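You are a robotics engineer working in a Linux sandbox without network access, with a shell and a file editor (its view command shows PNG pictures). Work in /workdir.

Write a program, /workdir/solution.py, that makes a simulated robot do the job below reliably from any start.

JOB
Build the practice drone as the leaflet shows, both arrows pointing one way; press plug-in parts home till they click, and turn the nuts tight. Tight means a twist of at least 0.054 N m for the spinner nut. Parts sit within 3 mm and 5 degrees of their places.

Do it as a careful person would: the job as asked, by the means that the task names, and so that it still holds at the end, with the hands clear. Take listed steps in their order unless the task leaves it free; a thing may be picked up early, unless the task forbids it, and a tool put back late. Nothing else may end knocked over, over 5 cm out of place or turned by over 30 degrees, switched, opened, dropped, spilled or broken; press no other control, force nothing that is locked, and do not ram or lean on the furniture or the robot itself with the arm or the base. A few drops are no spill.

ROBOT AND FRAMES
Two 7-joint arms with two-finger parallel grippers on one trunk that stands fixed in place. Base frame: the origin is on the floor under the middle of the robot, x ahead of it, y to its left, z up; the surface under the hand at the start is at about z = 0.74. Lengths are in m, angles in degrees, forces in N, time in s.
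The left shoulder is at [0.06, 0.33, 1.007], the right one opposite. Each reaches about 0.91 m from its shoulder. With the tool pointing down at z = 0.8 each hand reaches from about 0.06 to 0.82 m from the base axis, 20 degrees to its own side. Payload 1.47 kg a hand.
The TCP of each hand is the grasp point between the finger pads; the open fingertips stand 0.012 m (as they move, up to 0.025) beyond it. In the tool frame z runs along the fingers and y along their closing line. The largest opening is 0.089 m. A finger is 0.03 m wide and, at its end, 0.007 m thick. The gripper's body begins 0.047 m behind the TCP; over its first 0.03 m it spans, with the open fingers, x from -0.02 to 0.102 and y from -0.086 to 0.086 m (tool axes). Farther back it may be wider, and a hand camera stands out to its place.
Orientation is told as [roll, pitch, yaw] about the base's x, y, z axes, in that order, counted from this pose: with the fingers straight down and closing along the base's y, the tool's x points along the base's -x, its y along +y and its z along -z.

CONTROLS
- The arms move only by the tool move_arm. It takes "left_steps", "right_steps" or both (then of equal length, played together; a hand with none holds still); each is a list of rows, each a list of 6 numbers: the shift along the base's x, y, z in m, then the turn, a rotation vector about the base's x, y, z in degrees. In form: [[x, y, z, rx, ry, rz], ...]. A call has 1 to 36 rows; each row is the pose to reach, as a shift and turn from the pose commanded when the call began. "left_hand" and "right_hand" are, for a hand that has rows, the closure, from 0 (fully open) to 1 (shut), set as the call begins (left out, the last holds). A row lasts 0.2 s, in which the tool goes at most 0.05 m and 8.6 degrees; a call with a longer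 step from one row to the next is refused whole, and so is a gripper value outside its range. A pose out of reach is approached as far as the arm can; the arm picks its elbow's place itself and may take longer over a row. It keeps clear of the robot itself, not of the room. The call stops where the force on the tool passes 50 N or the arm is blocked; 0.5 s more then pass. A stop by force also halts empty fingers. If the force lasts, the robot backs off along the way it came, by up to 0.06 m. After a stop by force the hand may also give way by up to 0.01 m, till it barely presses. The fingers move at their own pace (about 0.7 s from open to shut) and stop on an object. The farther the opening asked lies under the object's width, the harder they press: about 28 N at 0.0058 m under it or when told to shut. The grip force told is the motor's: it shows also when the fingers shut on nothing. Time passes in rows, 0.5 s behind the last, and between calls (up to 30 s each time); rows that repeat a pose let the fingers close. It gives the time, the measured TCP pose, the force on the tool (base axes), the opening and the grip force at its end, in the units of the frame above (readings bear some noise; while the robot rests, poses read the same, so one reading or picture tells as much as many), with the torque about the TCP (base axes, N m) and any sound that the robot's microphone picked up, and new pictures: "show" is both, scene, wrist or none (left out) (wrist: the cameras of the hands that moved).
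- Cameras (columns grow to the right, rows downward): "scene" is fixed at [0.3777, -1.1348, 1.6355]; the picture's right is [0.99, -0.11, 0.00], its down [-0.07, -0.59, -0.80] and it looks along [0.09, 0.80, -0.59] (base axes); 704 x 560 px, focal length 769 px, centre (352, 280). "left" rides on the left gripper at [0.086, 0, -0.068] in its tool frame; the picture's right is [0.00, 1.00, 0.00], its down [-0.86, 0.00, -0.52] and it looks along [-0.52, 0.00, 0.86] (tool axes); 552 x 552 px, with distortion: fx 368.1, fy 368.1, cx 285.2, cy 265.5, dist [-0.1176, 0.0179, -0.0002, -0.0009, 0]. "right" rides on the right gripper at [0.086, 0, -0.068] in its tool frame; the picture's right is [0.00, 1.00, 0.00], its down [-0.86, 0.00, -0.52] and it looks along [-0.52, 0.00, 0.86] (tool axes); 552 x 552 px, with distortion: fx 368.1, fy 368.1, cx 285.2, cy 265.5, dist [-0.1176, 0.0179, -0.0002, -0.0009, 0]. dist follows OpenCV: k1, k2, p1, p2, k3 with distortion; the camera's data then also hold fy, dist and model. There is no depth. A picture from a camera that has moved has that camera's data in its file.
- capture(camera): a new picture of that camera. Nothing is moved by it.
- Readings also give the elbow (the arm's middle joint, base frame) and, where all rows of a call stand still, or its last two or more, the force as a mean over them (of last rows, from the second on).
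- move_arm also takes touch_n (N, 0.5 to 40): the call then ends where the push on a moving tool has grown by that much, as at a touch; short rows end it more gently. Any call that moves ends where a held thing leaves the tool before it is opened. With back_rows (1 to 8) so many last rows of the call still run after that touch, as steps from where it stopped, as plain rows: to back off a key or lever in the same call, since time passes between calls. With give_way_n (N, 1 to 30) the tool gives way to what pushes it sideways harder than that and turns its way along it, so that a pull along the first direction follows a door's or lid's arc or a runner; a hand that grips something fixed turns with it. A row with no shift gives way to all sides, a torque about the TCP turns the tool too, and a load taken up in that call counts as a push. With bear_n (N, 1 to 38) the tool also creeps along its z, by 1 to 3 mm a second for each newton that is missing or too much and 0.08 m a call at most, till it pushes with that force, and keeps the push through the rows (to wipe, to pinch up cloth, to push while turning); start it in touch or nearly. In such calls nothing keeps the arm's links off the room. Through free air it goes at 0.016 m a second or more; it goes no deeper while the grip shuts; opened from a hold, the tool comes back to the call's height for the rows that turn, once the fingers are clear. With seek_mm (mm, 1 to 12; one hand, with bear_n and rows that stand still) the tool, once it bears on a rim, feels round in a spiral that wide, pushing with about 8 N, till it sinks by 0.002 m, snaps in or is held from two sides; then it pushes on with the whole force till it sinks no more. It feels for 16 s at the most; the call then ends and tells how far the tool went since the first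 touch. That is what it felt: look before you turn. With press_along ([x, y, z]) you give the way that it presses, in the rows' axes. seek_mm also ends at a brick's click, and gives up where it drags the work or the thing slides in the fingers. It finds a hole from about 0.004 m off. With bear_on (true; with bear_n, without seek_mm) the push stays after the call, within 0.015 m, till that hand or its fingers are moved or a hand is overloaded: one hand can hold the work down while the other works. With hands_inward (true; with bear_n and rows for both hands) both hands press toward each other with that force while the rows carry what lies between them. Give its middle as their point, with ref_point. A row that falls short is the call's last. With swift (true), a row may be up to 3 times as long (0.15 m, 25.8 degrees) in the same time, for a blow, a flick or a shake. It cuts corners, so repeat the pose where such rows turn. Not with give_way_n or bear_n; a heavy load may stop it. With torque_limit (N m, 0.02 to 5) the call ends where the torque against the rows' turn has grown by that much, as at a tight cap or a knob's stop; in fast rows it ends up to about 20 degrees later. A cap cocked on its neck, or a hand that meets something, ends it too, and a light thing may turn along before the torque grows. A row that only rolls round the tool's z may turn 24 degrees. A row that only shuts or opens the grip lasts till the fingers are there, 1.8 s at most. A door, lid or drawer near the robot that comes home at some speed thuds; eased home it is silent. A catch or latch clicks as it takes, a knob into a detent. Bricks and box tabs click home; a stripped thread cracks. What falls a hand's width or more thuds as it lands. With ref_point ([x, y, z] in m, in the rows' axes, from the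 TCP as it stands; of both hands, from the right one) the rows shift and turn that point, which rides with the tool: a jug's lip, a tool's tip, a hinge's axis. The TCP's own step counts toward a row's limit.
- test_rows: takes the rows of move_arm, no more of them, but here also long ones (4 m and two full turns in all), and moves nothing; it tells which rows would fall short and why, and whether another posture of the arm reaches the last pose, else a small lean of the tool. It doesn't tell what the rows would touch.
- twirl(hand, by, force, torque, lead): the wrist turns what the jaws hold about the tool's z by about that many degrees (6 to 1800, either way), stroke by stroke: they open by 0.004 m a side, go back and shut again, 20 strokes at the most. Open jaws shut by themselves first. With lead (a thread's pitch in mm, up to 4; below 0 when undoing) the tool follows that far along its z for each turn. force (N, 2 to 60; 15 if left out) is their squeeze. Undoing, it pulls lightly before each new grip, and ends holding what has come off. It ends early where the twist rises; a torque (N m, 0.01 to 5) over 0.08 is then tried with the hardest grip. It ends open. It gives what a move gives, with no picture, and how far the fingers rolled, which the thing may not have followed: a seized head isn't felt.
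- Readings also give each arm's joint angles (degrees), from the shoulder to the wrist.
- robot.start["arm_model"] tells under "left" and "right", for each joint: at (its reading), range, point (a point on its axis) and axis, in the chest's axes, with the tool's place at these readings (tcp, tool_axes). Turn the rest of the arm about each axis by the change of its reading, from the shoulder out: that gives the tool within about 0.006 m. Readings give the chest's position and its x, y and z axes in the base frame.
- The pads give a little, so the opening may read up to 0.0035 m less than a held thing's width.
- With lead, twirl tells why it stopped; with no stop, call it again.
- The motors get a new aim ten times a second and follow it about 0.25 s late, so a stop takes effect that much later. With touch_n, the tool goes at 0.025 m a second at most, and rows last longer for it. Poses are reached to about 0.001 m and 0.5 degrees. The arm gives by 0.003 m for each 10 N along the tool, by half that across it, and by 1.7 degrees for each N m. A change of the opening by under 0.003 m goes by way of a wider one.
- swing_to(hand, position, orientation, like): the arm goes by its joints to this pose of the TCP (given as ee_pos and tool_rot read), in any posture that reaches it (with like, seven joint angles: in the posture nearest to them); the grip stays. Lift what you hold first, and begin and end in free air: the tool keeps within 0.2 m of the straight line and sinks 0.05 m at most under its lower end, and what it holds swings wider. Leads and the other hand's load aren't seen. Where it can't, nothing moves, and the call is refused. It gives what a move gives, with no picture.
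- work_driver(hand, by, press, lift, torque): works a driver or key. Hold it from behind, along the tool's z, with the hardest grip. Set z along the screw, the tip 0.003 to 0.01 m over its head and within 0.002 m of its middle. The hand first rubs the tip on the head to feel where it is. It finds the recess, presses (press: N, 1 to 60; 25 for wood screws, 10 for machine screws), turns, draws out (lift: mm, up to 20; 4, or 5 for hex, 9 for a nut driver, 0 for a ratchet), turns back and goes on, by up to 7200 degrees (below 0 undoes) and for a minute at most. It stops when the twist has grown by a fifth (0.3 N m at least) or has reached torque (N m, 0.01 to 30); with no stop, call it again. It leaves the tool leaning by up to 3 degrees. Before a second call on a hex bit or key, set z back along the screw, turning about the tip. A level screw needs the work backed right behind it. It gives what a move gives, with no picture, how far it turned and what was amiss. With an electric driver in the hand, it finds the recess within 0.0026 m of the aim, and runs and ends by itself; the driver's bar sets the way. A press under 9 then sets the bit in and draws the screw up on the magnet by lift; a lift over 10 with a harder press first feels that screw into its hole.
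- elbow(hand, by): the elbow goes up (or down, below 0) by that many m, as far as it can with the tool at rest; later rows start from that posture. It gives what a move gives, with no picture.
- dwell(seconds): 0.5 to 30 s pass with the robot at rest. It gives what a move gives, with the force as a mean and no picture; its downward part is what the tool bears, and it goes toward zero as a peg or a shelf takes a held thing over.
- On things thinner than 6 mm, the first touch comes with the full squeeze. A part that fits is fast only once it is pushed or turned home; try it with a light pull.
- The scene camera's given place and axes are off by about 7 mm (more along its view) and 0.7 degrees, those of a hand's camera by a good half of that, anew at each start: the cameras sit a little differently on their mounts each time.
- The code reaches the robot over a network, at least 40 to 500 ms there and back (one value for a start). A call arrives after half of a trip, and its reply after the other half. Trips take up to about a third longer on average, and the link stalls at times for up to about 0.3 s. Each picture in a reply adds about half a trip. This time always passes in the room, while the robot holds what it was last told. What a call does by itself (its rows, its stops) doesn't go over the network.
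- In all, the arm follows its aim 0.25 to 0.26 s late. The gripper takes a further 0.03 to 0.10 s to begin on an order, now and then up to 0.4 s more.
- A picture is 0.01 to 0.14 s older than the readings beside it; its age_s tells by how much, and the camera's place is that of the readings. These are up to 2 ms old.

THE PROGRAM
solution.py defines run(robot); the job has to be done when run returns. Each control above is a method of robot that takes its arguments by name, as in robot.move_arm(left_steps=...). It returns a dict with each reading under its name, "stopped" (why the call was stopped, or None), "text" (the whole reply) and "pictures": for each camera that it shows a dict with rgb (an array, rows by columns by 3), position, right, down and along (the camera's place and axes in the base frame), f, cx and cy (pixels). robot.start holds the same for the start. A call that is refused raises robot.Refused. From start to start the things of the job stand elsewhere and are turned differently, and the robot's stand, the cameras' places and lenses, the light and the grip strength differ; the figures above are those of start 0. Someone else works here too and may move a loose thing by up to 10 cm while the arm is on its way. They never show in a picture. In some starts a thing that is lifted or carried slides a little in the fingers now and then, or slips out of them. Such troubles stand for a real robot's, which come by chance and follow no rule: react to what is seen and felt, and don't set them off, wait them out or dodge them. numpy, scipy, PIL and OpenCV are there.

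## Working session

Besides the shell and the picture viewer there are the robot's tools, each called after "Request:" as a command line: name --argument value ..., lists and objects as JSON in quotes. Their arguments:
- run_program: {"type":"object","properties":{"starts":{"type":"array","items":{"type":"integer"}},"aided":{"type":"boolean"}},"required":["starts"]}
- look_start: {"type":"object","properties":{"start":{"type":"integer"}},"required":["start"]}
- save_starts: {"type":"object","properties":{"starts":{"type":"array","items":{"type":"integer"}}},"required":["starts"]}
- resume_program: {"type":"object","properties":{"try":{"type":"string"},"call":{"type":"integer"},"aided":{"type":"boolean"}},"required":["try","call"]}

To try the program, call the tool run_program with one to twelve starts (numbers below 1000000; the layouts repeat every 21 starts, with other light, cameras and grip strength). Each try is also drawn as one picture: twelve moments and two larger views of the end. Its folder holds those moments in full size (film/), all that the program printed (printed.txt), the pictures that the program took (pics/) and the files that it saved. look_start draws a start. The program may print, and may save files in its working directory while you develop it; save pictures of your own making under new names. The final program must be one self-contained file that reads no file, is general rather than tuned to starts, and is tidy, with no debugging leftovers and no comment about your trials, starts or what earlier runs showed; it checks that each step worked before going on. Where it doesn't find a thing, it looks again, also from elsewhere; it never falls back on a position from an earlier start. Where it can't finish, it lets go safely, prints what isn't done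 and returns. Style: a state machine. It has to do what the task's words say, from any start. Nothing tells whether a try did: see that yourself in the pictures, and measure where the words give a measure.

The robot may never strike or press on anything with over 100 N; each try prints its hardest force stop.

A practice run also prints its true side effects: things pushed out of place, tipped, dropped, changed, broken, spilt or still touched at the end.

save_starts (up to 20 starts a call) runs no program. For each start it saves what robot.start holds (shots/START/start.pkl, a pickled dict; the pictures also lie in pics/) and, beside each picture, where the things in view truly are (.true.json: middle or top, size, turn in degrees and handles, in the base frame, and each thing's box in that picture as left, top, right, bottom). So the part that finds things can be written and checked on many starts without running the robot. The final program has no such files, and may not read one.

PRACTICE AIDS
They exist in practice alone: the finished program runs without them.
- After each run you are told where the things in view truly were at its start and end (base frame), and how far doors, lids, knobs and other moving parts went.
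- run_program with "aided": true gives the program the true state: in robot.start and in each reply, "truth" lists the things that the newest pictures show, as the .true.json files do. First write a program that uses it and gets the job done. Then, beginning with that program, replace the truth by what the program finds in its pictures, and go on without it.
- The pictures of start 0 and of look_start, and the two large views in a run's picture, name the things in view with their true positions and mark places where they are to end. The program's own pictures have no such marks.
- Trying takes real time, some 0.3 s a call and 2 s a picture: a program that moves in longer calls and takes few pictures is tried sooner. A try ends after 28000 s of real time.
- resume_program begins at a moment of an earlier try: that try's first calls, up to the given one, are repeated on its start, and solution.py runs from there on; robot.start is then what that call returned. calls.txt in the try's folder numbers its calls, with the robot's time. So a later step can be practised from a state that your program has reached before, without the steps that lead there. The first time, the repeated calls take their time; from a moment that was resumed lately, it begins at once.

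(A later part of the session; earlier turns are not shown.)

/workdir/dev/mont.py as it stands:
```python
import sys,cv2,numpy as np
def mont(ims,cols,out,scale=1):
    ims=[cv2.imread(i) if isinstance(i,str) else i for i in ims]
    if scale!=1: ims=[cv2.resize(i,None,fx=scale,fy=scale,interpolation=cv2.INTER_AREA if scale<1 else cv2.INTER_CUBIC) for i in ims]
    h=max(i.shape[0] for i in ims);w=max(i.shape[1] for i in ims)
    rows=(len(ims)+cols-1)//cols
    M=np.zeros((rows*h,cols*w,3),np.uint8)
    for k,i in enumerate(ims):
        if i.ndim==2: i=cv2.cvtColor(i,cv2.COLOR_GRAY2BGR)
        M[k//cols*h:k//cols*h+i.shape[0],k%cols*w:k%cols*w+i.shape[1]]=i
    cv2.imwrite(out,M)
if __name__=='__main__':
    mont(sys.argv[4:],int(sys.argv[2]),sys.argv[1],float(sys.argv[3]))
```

```bash
cd /workdir && cat > src/00_head.py <<'EOF'
"""Builds the practice drone with two arms, guided by the hand cameras.

The job is a state machine (class Job). It surveys the table, calibrates both hand
cameras on the drone's frame and brings the frame into reach if need be. Each part
then goes through find, plan, grasp, carry, insert (or screw) and check, in the
leaflet's order. A part that lies, is too far off or has shifted in the fingers is
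stood on a free spot first.

Poses are 4x4 matrices in the base frame; lengths are in metres, angles in degrees.
"""
import itertools
import re
from collections import namedtuple

import cv2
import numpy as np
from scipy import ndimage
from scipy.optimize import least_squares
from scipy.spatial.transform import Rotation

MM = 0.001
TABLE = 0.74
HANDS = ("left", "right")
X, Y, Z = np.eye(3)


# ---------------------------------------------------------------- geometry

def shift(offset):
    pose = np.eye(4)
    pose[:3, 3] = offset
    return pose


def turn(vector):
    pose = np.eye(4)
    pose[:3, :3] = cv2.Rodrigues(np.radians(np.asarray(vector, float)))[0]
    return pose


def inverse(pose):
    back = np.eye(4)
    back[:3, :3] = pose[:3, :3].T
    back[:3, 3] = -pose[:3, :3].T @ pose[:3, 3]
    return back


def apply(pose, points):
    return np.asarray(points) @ pose[:3, :3].T + pose[:3, 3]


def place(pose):
    return pose[:3, 3].copy()


def moved_to(pose, position):
    return shift(position - place(pose)) @ pose


def raised(pose, height):
    return shift(Z * height) @ pose


def nudged(pose, step):
    """The pose shifted by step[:3] and turned about its own origin by step[3:]."""
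    return moved_to(turn(step[3:]) @ pose, place(pose) + step[:3])


def step_between(start, end):
    spin = Rotation.from_matrix(end[:3, :3] @ start[:3, :3].T).as_rotvec(degrees=True)
    return np.r_[place(end) - place(start), spin]


def length(vector):
    return np.linalg.norm(vector, axis=-1)


def unit(vector):
    return vector / np.maximum(length(vector), 1e-12)[..., None]


def bearing(vector):
    return np.degrees(np.arctan2(vector[1], vector[0]))


def wrap(angle, period=360):
    return (angle + period / 2) % period - period / 2


def angle_between(a, b):
    return np.degrees(np.arccos(np.clip(unit(a) @ unit(b), -1, 1)))


def tool_pose(position, heading, lean=0):
    """Fingers down, camera side toward heading; lean swings the fingers that way."""
    return shift(position) @ turn(Z * heading) @ turn(-Y * lean) @ turn(X * 180)


EOF
cat > src/40_arm.py <<'EOF'
# ---------------------------------------------------------------- the arms

class Blocked(Exception):
    """A move did not get where it should."""


class Kinematics:
    """Inverse kinematics with the elbow up, for many poses at once."""

    def __init__(self, model, chest):
        self.at = np.array(model["at"], float)
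        self.limits = np.array(model["range"], float)
        self.points = np.array(model["point"]) + chest
        self.axes = unit(np.array(model["axis"], float))
        self.tcp = np.array(model["tcp"]) + chest
        self.tool = np.array(model["tool_axes"]).T
        self.shoulder = self.points[1]

    def forward(self, joints):
        count = len(joints)
        spin, offset = np.tile(np.eye(3), (count, 1, 1)), np.zeros((count, 3))
        axes, points = [], []
        for i in range(7):
            axis, point = spin @ self.axes[i], spin @ self.points[i] + offset
            angle = np.radians(joints[:, i, None] - self.at[i])
            joint = Rotation.from_rotvec(axis * angle).as_matrix()
            spin = joint @ spin
            offset = np.einsum("nij,nj->ni", joint, offset - point) + point
            axes.append(axis)
            points.append(point)
        tcp = spin @ self.tcp + offset
        axes, points = np.array(axes), np.array(points)
        jacobian = np.concatenate([np.cross(axes, tcp - points), 0.3 * axes], axis=2)
        return tcp, spin @ self.tool, jacobian.transpose(1, 2, 0)

    def solve(self, poses):
        """Joint angles for the poses, and whether each is well within reach."""
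        poses = np.array(poses).reshape(-1, 4, 4)
        sign = np.sign(self.axes[0, 2])
        azimuth = bearing((poses[:, :3, 3] - self.shoulder).T)
        joints = np.tile([0.0, 20, 0, 100, 0, 60, 0], (len(poses), 1))
        joints[:, 0] = sign * azimuth
        joints[:, 6] = sign * wrap(azimuth - bearing(poses[:, :3, 1].T) - 90)
        for _ in range(25):
            tcp, tool, jacobian = self.forward(joints)
            twist = Rotation.from_matrix(poses[:, :3, :3] @ tool.transpose(0, 2, 1))
            error = np.c_[poses[:, :3, 3] - tcp, 0.3 * twist.as_rotvec()]
            jacobian[:, :, 2] = 0
            across = jacobian.transpose(0, 2, 1)
            step = across @ np.linalg.solve(jacobian @ across + 1e-4 * np.eye(6), error[..., None])
            joints += np.clip(np.degrees(step[..., 0]), -15, 15)
        joints[:, 6] = wrap(joints[:, 6])
        inside = (joints > self.limits[:, 0] + 8) & (joints < self.limits[:, 1] - 8)
        return joints, (length(error) < 0.3 * MM) & inside.all(axis=1) & (joints[:, 3] > BENT_ELBOW)


BENT_ELBOW = 36
OPEN = 0.0888


class Arm:
    """One arm. Rows count from the commanded pose, so that pose is kept in aim."""

    def __init__(self, robot, hand, sounds):
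        self.robot, self.hand, self.sounds = robot, hand, sounds
        self.kinematics = Kinematics(robot.start["arm_model"][hand], np.array(robot.start["chest position"]))
        self.shoulder = self.kinematics.shoulder
        self.side = np.sign(self.shoulder[1])
        self.lens = Lens()
        self.reply = robot.start
        self.aim = self.pose

    def read(self, name):
        return np.array(self.reply[f"{self.hand}_{name}"], float)

    @property
    def pose(self):
        pose = shift(self.read("ee_pos"))
        pose[:3, :3] = Rotation.from_euler("xyz", self.read("tool_rot"), degrees=True).as_matrix()
        return pose @ turn(Y * 180)

    @property
    def opening(self):
        return float(self.read("grip_width"))

    def reaches(self, poses):
        return self.kinematics.solve(poses)[1]

    def azimuth(self, point):
        return bearing(point - self.shoulder)

    def call(self, control, **arguments):
        self.reply = getattr(self.robot, control)(**arguments)
        for heard in re.findall(r"heard: (.*)", self.reply["text"]):
            self.sounds.extend(re.findall(r"snap|click|pop|crack|thud", heard))
        return self.reply["stopped"]

    def play(self, rows, opening=None, **options):
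        if opening is not None:
            options[f"{self.hand}_hand"] = float(np.clip(1 - opening / OPEN, 0, 1))
        options[f"{self.hand}_steps"] = np.array(rows, float).tolist()
        return self.call("move_arm", **options)

    def stay(self, rows=1, **options):
        return self.play(np.zeros((rows, 6)), **options)

    def look(self):
        self.stay(show="wrist")
        return View(self.reply["pictures"][self.hand], self.lens, self.opening)

    def follow(self, poses, **options):
        """Goes through the poses, one a row. Tells why it stopped, if it did."""
        for first in range(0, len(poses), 20):
            batch = poses[first:first + 20]
            stopped = self.play([step_between(self.aim, pose) for pose in batch], **options)
            self.aim = self.pose if stopped else batch[-1]
            if stopped:
                return stopped
        return None

    def glide(self, goal, fast=30 * MM, slow=3 * MM, **options):
        """A straight move that eases in and out, turning the way the wrist allows."""
        start = self.aim
        joints = self.kinematics.solve([start, goal])[0]
        heading = np.sign(self.kinematics.axes[0, 2]) * (joints[:, 0] - joints[:, 6])
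        about_z = bearing(goal[:3, 1]) - bearing(start[:3, 1])
        about_z += 360 * np.round((heading[1] - heading[0] - about_z) / 360)
        rest = step_between(start, moved_to(turn(-Z * about_z) @ goal, place(goal)))
        span = max(length(rest[:3]), (abs(about_z) + length(rest[3:])) / 8 * fast, 0.1 * MM)
        steps = []
        while sum(steps) < span:
            steps.insert(len(steps) // 2, min(fast, slow * 1.5 ** max(0, len(steps) // 2 - 1)))
        poses = []
        for share in np.cumsum(steps) / sum(steps):
            pose = nudged(start, rest * share)
            poses.append(nudged(pose, np.r_[0, 0, 0, Z * about_z * share]))
        return self.follow(poses, **options)

    def swing(self, goal):
        angles = Rotation.from_matrix((goal @ turn(Y * 180))[:3, :3]).as_euler("xyz", degrees=True)
        limits = self.kinematics.limits
        like = np.clip(self.kinematics.solve(goal)[0][0], limits[:, 0] + 3, limits[:, 1] - 3)
        try:
            stopped = self.call("swing_to", hand=self.hand, position=place(goal).tolist(),
                                orientation=angles.tolist(), like=like.tolist())
        except self.robot.Refused as refusal:
            raise Blocked(str(refusal)) from refusal
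        self.aim = self.pose if stopped else goal
        if stopped:
            raise Blocked(stopped)


EOF
cat > dev/s1.py <<'EOF'
import pickle,time
MOUNT = shift([0.0865, 0, -0.068]) @ turn(Z * 90) @ turn(X * -31.15)
class Lens: pass
class View:
    def __init__(s,*a): pass
def over(target,distance,heading,lean):
    pose=tool_pose([0,0,0],heading,lean)
    return moved_to(pose,np.array(target)-apply(pose@MOUNT,Z*distance))
def run(robot):
    t0=time.time()
    arms={h:Arm(robot,h,[]) for h in HANDS};out=[];truth={}
    def shot(a,name):
        a.look();o=a.reply;pic=o['pictures'][a.hand]
        out.append(dict(name=name,hand=a.hand,pic=pic,aim=a.aim,read={k:v for k,v in o.items() if k!='pictures'}))
        for t in o['truth']: truth[t['name'],tuple(np.round(t['centre'],2))]=t
    def go(a,p,name):
        if not a.reaches(p)[0]: print('unreach',name,a.kinematics.solve(p)[0].round())
        try: a.swing(p);shot(a,name)
        except Blocked as e: print(name,e)
    def park(a): a.swing(tool_pose([.33,.6*a.side,1.05],45*a.side))
    for a in arms.values(): park(a)
    for a in arms.values():
        s=a.side
        for x,y,d,hd,l in [(.42,.56,.34,0,31),(.68,.54,.42,0,31),(.70,.32,.42,0,31),(.42,.34,.34,0,31),(.42,.12,.34,0,31),(.68,.10,.42,0,31)]:
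            go(a,over([x,y*s,TABLE],d,hd,l),'survey')
        for y in (.18,.45): go(a,over([.58,y*s,TABLE],.42,-90*s,-5),'survey')
        F=[t for t in truth.values() if 'frame' in t['name']][0];c=np.array(F['centre'])
        for hd,z in ((-110,.95),(-60,.87),(0,.95),(60,.87),(110,.95)):
            p=np.r_[c[:2],z];az=a.azimuth(p)
            while not a.reaches(tool_pose(p,az+hd))[0]: p[:2]-=unit((p-a.shoulder)[:2])*.02
            go(a,tool_pose(p,az+hd),'cal')
        park(a)
    pickle.dump(dict(views=out,truth=list(truth.values()),start={k:v for k,v in robot.start.items() if k!='pictures'}),open('survey.pkl','wb'))
    print(time.time()-t0)
EOF
cat src/00_head.py src/40_arm.py dev/s1.py > solution.py
python - <<'EOF'
import pickle,time,numpy as np
import solution as S
np.set_printoptions(suppress=True,linewidth=200)
for k in (0,1,2,3,7):
    s=pickle.load(open(f'shots/{k}/start.pkl','rb'))
    for h in S.HANDS:
        K=S.Kinematics(s['arm_model'][h],np.array(s['chest position']))
        t=time.time()
        q,ok=K.solve([S.tool_pose(K.shoulder*[1,1,0]+[r,0,z],0) for z in (.77,.85,.93) for r in (.68,.70,.71,.72,.73)])
        print(k,h,q[:,3].round(),ok*1,round(time.time()-t,3))
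P=[S.tool_pose([.6,0.05,.8],hd,l) for l in (-30,0,30,55) for hd in range(-180,180,30)]
q,ok=K.solve(P);print(np.c_[q.round(),ok])
EOF
```

```text
0 left [66. 55. 47. 37. 28. 63. 50. 42. 23. 27. 53. 32. 31. 29. 25.] [1 1 1 1 0 1 1 1 0 0 1 0 0 0 0] 0.008
0 right [66. 55. 47. 37. 28. 63. 50. 42. 23. 27. 53. 32. 31. 29. 25.] [1 1 1 1 0 1 1 1 0 0 1 0 0 0 0] 0.008
1 left [66. 55. 47. 37. 28. 63. 50. 42. 23. 27. 53. 32. 31. 30. 25.] [1 1 1 1 0 1 1 1 0 0 1 0 0 0 0] 0.008
1 right [66. 55. 48. 37. 28. 63. 50. 42. 23. 26. 53. 32. 31. 29. 25.] [1 1 1 1 0 1 1 1 0 0 1 0 0 0 0] 0.006
2 left [66. 55. 47. 37. 28. 63. 50. 42. 23. 27. 53. 32. 31. 29. 25.] [1 1 1 1 0 1 1 1 0 0 1 0 0 0 0] 0.007
2 right [66. 55. 48. 37. 28. 63. 50. 42. 23. 27. 53. 32. 31. 29. 25.] [1 1 1 1 0 1 1 1 0 0 1 0 0 0 0] 0.006
3 left [66. 55. 47. 37. 28. 63. 50. 42. 23. 27. 53. 32. 31. 30. 25.] [1 1 1 1 0 1 1 1 0 0 1 0 0 0 0] 0.006
3 right [66. 55. 47. 37. 28. 63. 50. 42. 23. 27. 53. 32. 31. 29. 25.] [1 1 1 1 0 1 1 1 0 0 1 0 0 0 0] 0.007
7 left [66. 55. 47. 37. 28. 63. 50. 41. 23. 27. 52. 32. 31. 29. 25.] [1 1 1 1 0 1 1 1 0 0 1 0 0 0 0] 0.007
7 right [66. 55. 47. 37. 28. 63. 50. 42. 23. 27. 53. 32. 31. 30. 25.] [1 1 1 1 0 1 1 1 0 0 1 0 0 0 0] 0.007
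[[  37.   37.    0.  101.  -47.   24. -102.    1.]
 [  34.   36.    0.  109.  -19.    6. -158.    1.]
 [  35.   36.    0.  104.   45.   17.  114.    1.]
 [  29.   41.    0.   93.   43.   39.   87.    1.]
 [  26.   51.    0.   73.   34.   63.   69.    1.]
 [  26.   77.    0.   23.   25.   97.   55.    0.]
 [  30.   87.    0.   25.   12.  115.   26.    0.]
 [  34.   95.    0.   25.    1.  135.    3.    0.]
 [  38.   95.    0.   25.   -2.  134.  -10.    0.]
 [  43.   71.    0.   25.  -21.   93.  -44.    0.]
 [  45.   56.    0.   63.  -31.   72.  -63.    1.]
 [  42.   43.    0.   87.  -40.   47.  -80.    1.]
 [  35.   48.    0.   74.    0.   58. -145.    1.]
 [  35.   48.    0.   74.    0.   58. -175.    0.]
 [  35.   48.    0.   74.    0.   58.  155.    1.]
 [  35.   48.    0.   74.    0.   58.  125.    1.]
 [  35.   48.    0.   74.    0.   58.   95.    1.]
 [  35.   48.    0.   74.    0.   58.   65.    1.]
 [  35.   48.    0.   74.    0.   58.   35.    1.]
 [  35.   48.    0.   74.    0.   58.    5.    1.]
 [  35.   48.    0.   74.    0.   58.  -25.    1.]
 [  35.   48.    0.   74.    0.   58.  -55.    1.]
 [  35.   48.    0.   74.    0.   58.  -85.    1.]
 [  35.   48.    0.   74.    0.   58. -115.    1.]
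 [  30.   87.    0.   25.   12.  115. -154.    0.]
 [  34.   95.    0.   25.    2.  135. -177.    0.]
 [  38.   95.    0.   25.   -2.  134.  170.    0.]
 [  43.   72.    0.   25.  -21.   93.  136.    0.]
 [  45.   56.    0.   63.  -31.   72.  117.    1.]
 [  42.   43.    0.   87.  -40.   47.  100.    1.]
 [  37.   37.    0.  101.  -47.   24.   78.    1.]
 [  34.   36.    0.  109.  -19.    6.   22.    1.]
 [  35.   36.    0.  104.   45.   17.  -66.    1.]
 [  29.   41.    0.   93.   43.   39.  -93.    1.]
 [  26.   51.    0.   73.   34.   63. -111.    1.]
 [  26.   77.    0.   23.   25.   97. -125.    0.]
 [  32.   95.    0.   25.   38.  135. -124.    0.]
 [  30.   95.    0.   25.    8.  135. -175.    0.]
 [  34.   95.    0.   25.  -29.  135.  133.    0.]
 [  41.   95.    0.   25.  -48.  135.  111.    0.]
 [  52.   73.    0.   42.  -50.   92.  122.    1.]
 [  49.   47.    0.   88.  -70.   59.  126.    1.]
 [  41.   37.    0.  105. -104.   34.  133.    1.]
 [  39.   44.    0.  119.   12.  -38.   -4.    1.]
 [  32.   36.    0.  106.  120.   26. -139.    1.]
 [  23.   43.    0.   96.   80.   50. -128.    1.]
 [  19.   60.    0.   64.   55.   79. -124.    1.]
 [  23.   95.    0.   25.   49.  129. -111.    0.]]
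```

```bash
cd /workdir && sed -i 's/^BENT_ELBOW = 36/BENT_ELBOW = 45/' src/40_arm.py && cat src/00_head.py src/40_arm.py dev/s1.py > solution.py
```

```text
(no output)
```

Request:
run_program --starts '[21,22,23]' --aided true

```text
start 21: the program ran to its end; ended at 93 s after 56 calls; force stops 0; side effects: none; picture: runs/013_start21/film.png
truly, at the start (base frame, m): practice drone frame middle [0.551, 0.032, 0.761], turned 179.0 degrees; black propeller middle [0.612, 0.5, 0.761], turned 15.0 degrees; orange propeller middle [0.639, 0.395, 0.761], turned 15.0 degrees; black propeller middle [0.626, 0.448, 0.761], turned 15.0 degrees; orange propeller middle [0.653, 0.343, 0.761], turned 15.0 degrees; red motor middle [0.35, 0.47, 0.763], turned -163.0 degrees; green motor middle [0.46, 0.542, 0.763], turned -59.0 degrees; blue motor middle [0.602, 0.261, 0.763], turned -10.0 degrees; yellow motor middle [0.399, 0.606, 0.763], turned -96.0 degrees; spinner nut middle [0.392, -0.101, 0.751], turned 153.0 degrees; spinner nut middle [0.401, 0.048, 0.751], turned -93.0 degrees; spinner nut middle [0.365, -0.371, 0.751], turned -77.0 degrees; spinner nut middle [0.475, -0.283, 0.759], turned 132.0 degrees; flight controller middle [0.409, -0.439, 0.749], turned -69.0 degrees; white canopy middle [0.736, -0.418, 0.753], turned -136.0 degrees; flight battery middle [0.604, -0.191, 0.752], turned 95.0 degrees
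truly, at the end (base frame, m): practice drone frame middle [0.551, 0.032, 0.761], turned 179.0 degrees; black propeller middle [0.612, 0.5, 0.761], turned 15.0 degrees; orange propeller middle [0.639, 0.395, 0.761], turned 15.0 degrees; black propeller middle [0.626, 0.448, 0.761], turned 15.0 degrees; orange propeller middle [0.653, 0.343, 0.761], turned 15.0 degrees; red motor middle [0.35, 0.47, 0.763], turned -163.0 degrees; green motor middle [0.46, 0.542, 0.763], turned -59.0 degrees; blue motor middle [0.602, 0.261, 0.763], turned -10.0 degrees; yellow motor middle [0.399, 0.606, 0.763], turned -96.0 degrees; spinner nut middle [0.392, -0.101, 0.751], turned 153.0 degrees; spinner nut middle [0.401, 0.048, 0.751], turned -93.0 degrees; spinner nut middle [0.365, -0.371, 0.751], turned -77.0 degrees; spinner nut middle [0.475, -0.283, 0.759], turned 132.0 degrees; flight controller middle [0.409, -0.439, 0.749], turned -69.0 degrees; white canopy middle [0.736, -0.418, 0.753], turned -136.0 degrees; flight battery middle [0.604, -0.191, 0.752], turned 95.0 degrees
77.65651965141296

start 22: the program ran to its end; ended at 92 s after 56 calls; force stops 0; side effects: none; picture: runs/013_start22/film.png
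truly, at the start (base frame, m): practice drone frame middle [0.615, 0.173, 0.761], turned -128.0 degrees; black propeller middle [0.575, 0.578, 0.761], turned 18.0 degrees; orange propeller middle [0.609, 0.476, 0.761], turned 18.0 degrees; black propeller middle [0.592, 0.527, 0.761], turned 18.0 degrees; orange propeller middle [0.626, 0.425, 0.761], turned 18.0 degrees; red motor middle [0.533, 0.65, 0.763], turned 71.0 degrees; green motor middle [0.366, 0.51, 0.763], turned -134.0 degrees; blue motor middle [0.406, 0.294, 0.763], turned -143.0 degrees; yellow motor middle [0.474, 0.381, 0.763], turned -74.0 degrees; spinner nut middle [0.672, -0.144, 0.751], turned -83.0 degrees; spinner nut middle [0.37, -0.203, 0.759], turned 108.0 degrees; spinner nut middle [0.718, -0.364, 0.751], turned 74.0 degrees; spinner nut middle [0.575, -0.317, 0.751], turned -26.0 degrees; flight controller middle [0.397, 0.02, 0.749], turned -35.0 degrees; white canopy middle [0.622, -0.252, 0.753], turned 11.0 degrees; flight battery middle [0.593, -0.107, 0.752], turned -151.0 degrees
truly, at the end (base frame, m): practice drone frame middle [0.615, 0.173, 0.761], turned -128.0 degrees; black propeller middle [0.575, 0.578, 0.761], turned 18.0 degrees; orange propeller middle [0.609, 0.476, 0.761], turned 18.0 degrees; black propeller middle [0.592, 0.527, 0.761], turned 18.0 degrees; orange propeller middle [0.626, 0.425, 0.761], turned 18.0 degrees; red motor middle [0.533, 0.65, 0.763], turned 71.0 degrees; green motor middle [0.366, 0.51, 0.763], turned -134.0 degrees; blue motor middle [0.406, 0.294, 0.763], turned -143.0 degrees; yellow motor middle [0.474, 0.381, 0.763], turned -74.0 degrees; spinner nut middle [0.672, -0.144, 0.751], turned -83.0 degrees; spinner nut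 middle [0.37, -0.203, 0.759], turned 108.0 degrees; spinner nut middle [0.718, -0.364, 0.751], turned 74.0 degrees; spinner nut middle [0.575, -0.317, 0.751], turned -26.0 degrees; flight controller middle [0.397, 0.02, 0.749], turned -35.0 degrees; white canopy middle [0.622, -0.252, 0.753], turned 11.0 degrees; flight battery middle [0.593, -0.107, 0.752], turned -151.0 degrees
74.75039863586426

start 23: the program ran to its end; ended at 95 s after 56 calls; force stops 0; side effects: none; picture: runs/013_start23/film.png
truly, at the start (base frame, m): practice drone frame middle [0.714, 0.104, 0.761], turned -84.0 degrees; black propeller middle [0.809, 0.543, 0.761], turned -24.0 degrees; orange propeller middle [0.765, 0.444, 0.761], turned -24.0 degrees; black propeller middle [0.787, 0.494, 0.761], turned -24.0 degrees; orange propeller middle [0.743, 0.395, 0.761], turned -24.0 degrees; red motor middle [0.77, 0.287, 0.763], turned 67.0 degrees; green motor middle [0.491, 0.211, 0.763], turned -175.0 degrees; blue motor middle [0.487, 0.278, 0.763], turned 38.0 degrees; yellow motor middle [0.608, 0.574, 0.763], turned -42.0 degrees; spinner nut middle [0.632, -0.09, 0.751], turned -153.0 degrees; spinner nut middle [0.737, -0.221, 0.751], turned -67.0 degrees; spinner nut middle [0.562, -0.072, 0.751], turned 129.0 degrees; spinner nut middle [0.742, -0.117, 0.751], turned -121.0 degrees; flight controller middle [0.497, 0.036, 0.749], turned -61.0 degrees; white canopy middle [0.526, -0.409, 0.753], turned -6.0 degrees; flight battery middle [0.69, -0.402, 0.752], turned 113.0 degrees
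truly, at the end (base frame, m): practice drone frame middle [0.714, 0.104, 0.761], turned -84.0 degrees; black propeller middle [0.809, 0.543, 0.761], turned -24.0 degrees; orange propeller middle [0.765, 0.444, 0.761], turned -24.0 degrees; black propeller middle [0.787, 0.494, 0.761], turned -24.0 degrees; orange propeller middle [0.743, 0.395, 0.761], turned -24.0 degrees; red motor middle [0.77, 0.287, 0.763], turned 67.0 degrees; green motor middle [0.491, 0.211, 0.763], turned -175.0 degrees; blue motor middle [0.487, 0.278, 0.763], turned 38.0 degrees; yellow motor middle [0.608, 0.574, 0.763], turned -42.0 degrees; spinner nut middle [0.632, -0.09, 0.751], turned -153.0 degrees; spinner nut middle [0.737, -0.221, 0.751], turned -67.0 degrees; spinner nut middle [0.562, -0.072, 0.751], turned 129.0 degrees; spinner nut middle [0.742, -0.117, 0.751], turned -121.0 degrees; flight controller middle [0.497, 0.036, 0.749], turned -61.0 degrees; white canopy middle [0.526, -0.409, 0.753], turned -6.0 degrees; flight battery middle [0.69, -0.402, 0.752], turned 113.0 degrees
76.06662774085999
```

```bash
cd /workdir; ls runs; du -sh runs/*; df -h /workdir | tail -1
```

```text
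003_start0
004_start0
005_start0
006_start0
007_start0
008_start0
009_start0
010_start0
011_start0
012_start0
013_start21
013_start22
013_start23
23M	runs/003_start0
32M	runs/004_start0
63M	runs/005_start0
89M	runs/006_start0
5.0M	runs/007_start0
69M	runs/008_start0
30M	runs/009_start0
7.4M	runs/010_start0
6.8M	runs/011_start0
18M	runs/012_start0
37M	runs/013_start21
37M	runs/013_start22
37M	runs/013_start23
/dev/vda        252G  1.9G   80G   3% /
```

```bash
cd /workdir && python - <<'EOF'
import pickle,sys,numpy as np
sys.path.insert(0,'dev')
from mont import mont
import solution as S
np.set_printoptions(suppress=True,linewidth=200)
d=pickle.load(open('runs/013_start23/survey.pkl','rb'))
mont([v['pic']['rgb'][:,:,::-1] for v in d['views'][:21]],7,'tmp/a.png',.5)
for k in (21,22,23):
  d=pickle.load(open(f'runs/013_start{k}/survey.pkl','rb'))
  for h in S.HANDS:
    E=[]
    for v in d['views']:
        if v['hand']!=h: continue
        p=v['pic'];C=S.shift(p['position']);C[:3,:3]=np.c_[p['right'],p['down'],p['along']];T=C@S.inverse(S.MOUNT)
        E.append(np.r_[S.step_between(v['aim'],T)*[1e3,1e3,1e3,1,1,1],(v['read'][h+'_ee_pos']-T[:3,3])*1e3])
    print(k,h,np.mean(E,0).round(2),np.std(E,0).round(2))
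EOF
```

```text
21 left [-0.22 -0.1   0.2   0.03 -0.04  0.03  0.3   0.15 -0.18] [0.3  0.3  0.19 0.12 0.13 0.15 0.22 0.12 0.12]
21 right [ 0.53 -0.28 -0.19  0.08 -0.02  0.04 -0.56  0.15  0.37] [0.19 0.28 0.33 0.13 0.14 0.15 0.23 0.12 0.17]
22 left [-0.1  -0.11  0.09 -0.02  0.11 -0.03  0.13  0.13 -0.17] [0.28 0.21 0.27 0.09 0.16 0.15 0.15 0.15 0.14]
22 right [ 0.46 -0.01 -0.24  0.07  0.07 -0.14 -0.54  0.05  0.35] [0.22 0.28 0.32 0.12 0.11 0.09 0.16 0.18 0.22]
23 left [ 0.22  0.38  0.09  0.1  -0.08 -0.05 -0.38 -0.46 -0.13] [0.29 0.25 0.33 0.12 0.11 0.16 0.2  0.15 0.16]
23 right [-0.13  0.12 -0.3   0.1  -0.12 -0.07  0.15  0.    0.34] [0.31 0.29 0.31 0.1  0.13 0.15 0.19 0.2  0.21]
```

View /workdir/tmp/a.png

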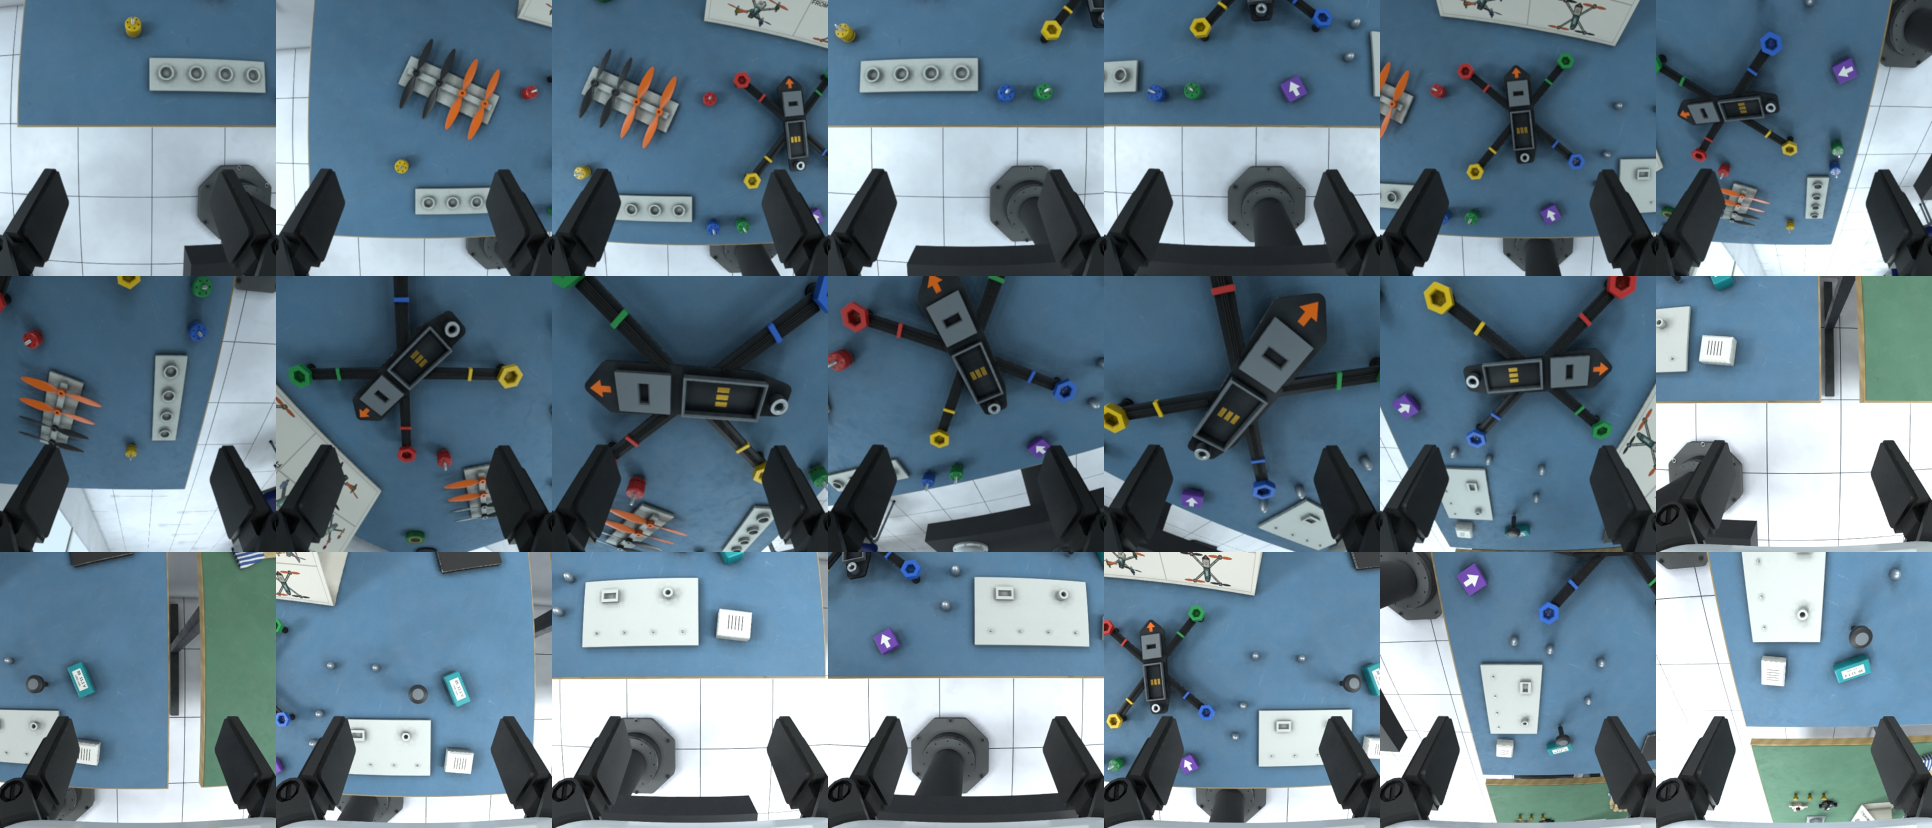

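```bash
cd /workdir && sed -i 's/(.42,.56,.34,0,31),(.68,.54,.42,0,31),(.70,.32,.42,0,31),(.42,.34,.34,0,31),(.42,.12,.34,0,31),(.68,.10,.42,0,31)/(.47,.53,.34,0,31),(.70,.52,.42,0,31),(.72,.31,.42,0,31),(.47,.32,.34,0,31),(.47,.11,.34,0,31),(.70,.10,.42,0,31)/' dev/s1.py && cat src/00_head.py src/40_arm.py dev/s1.py > solution.py
```

```text
(no output)
```

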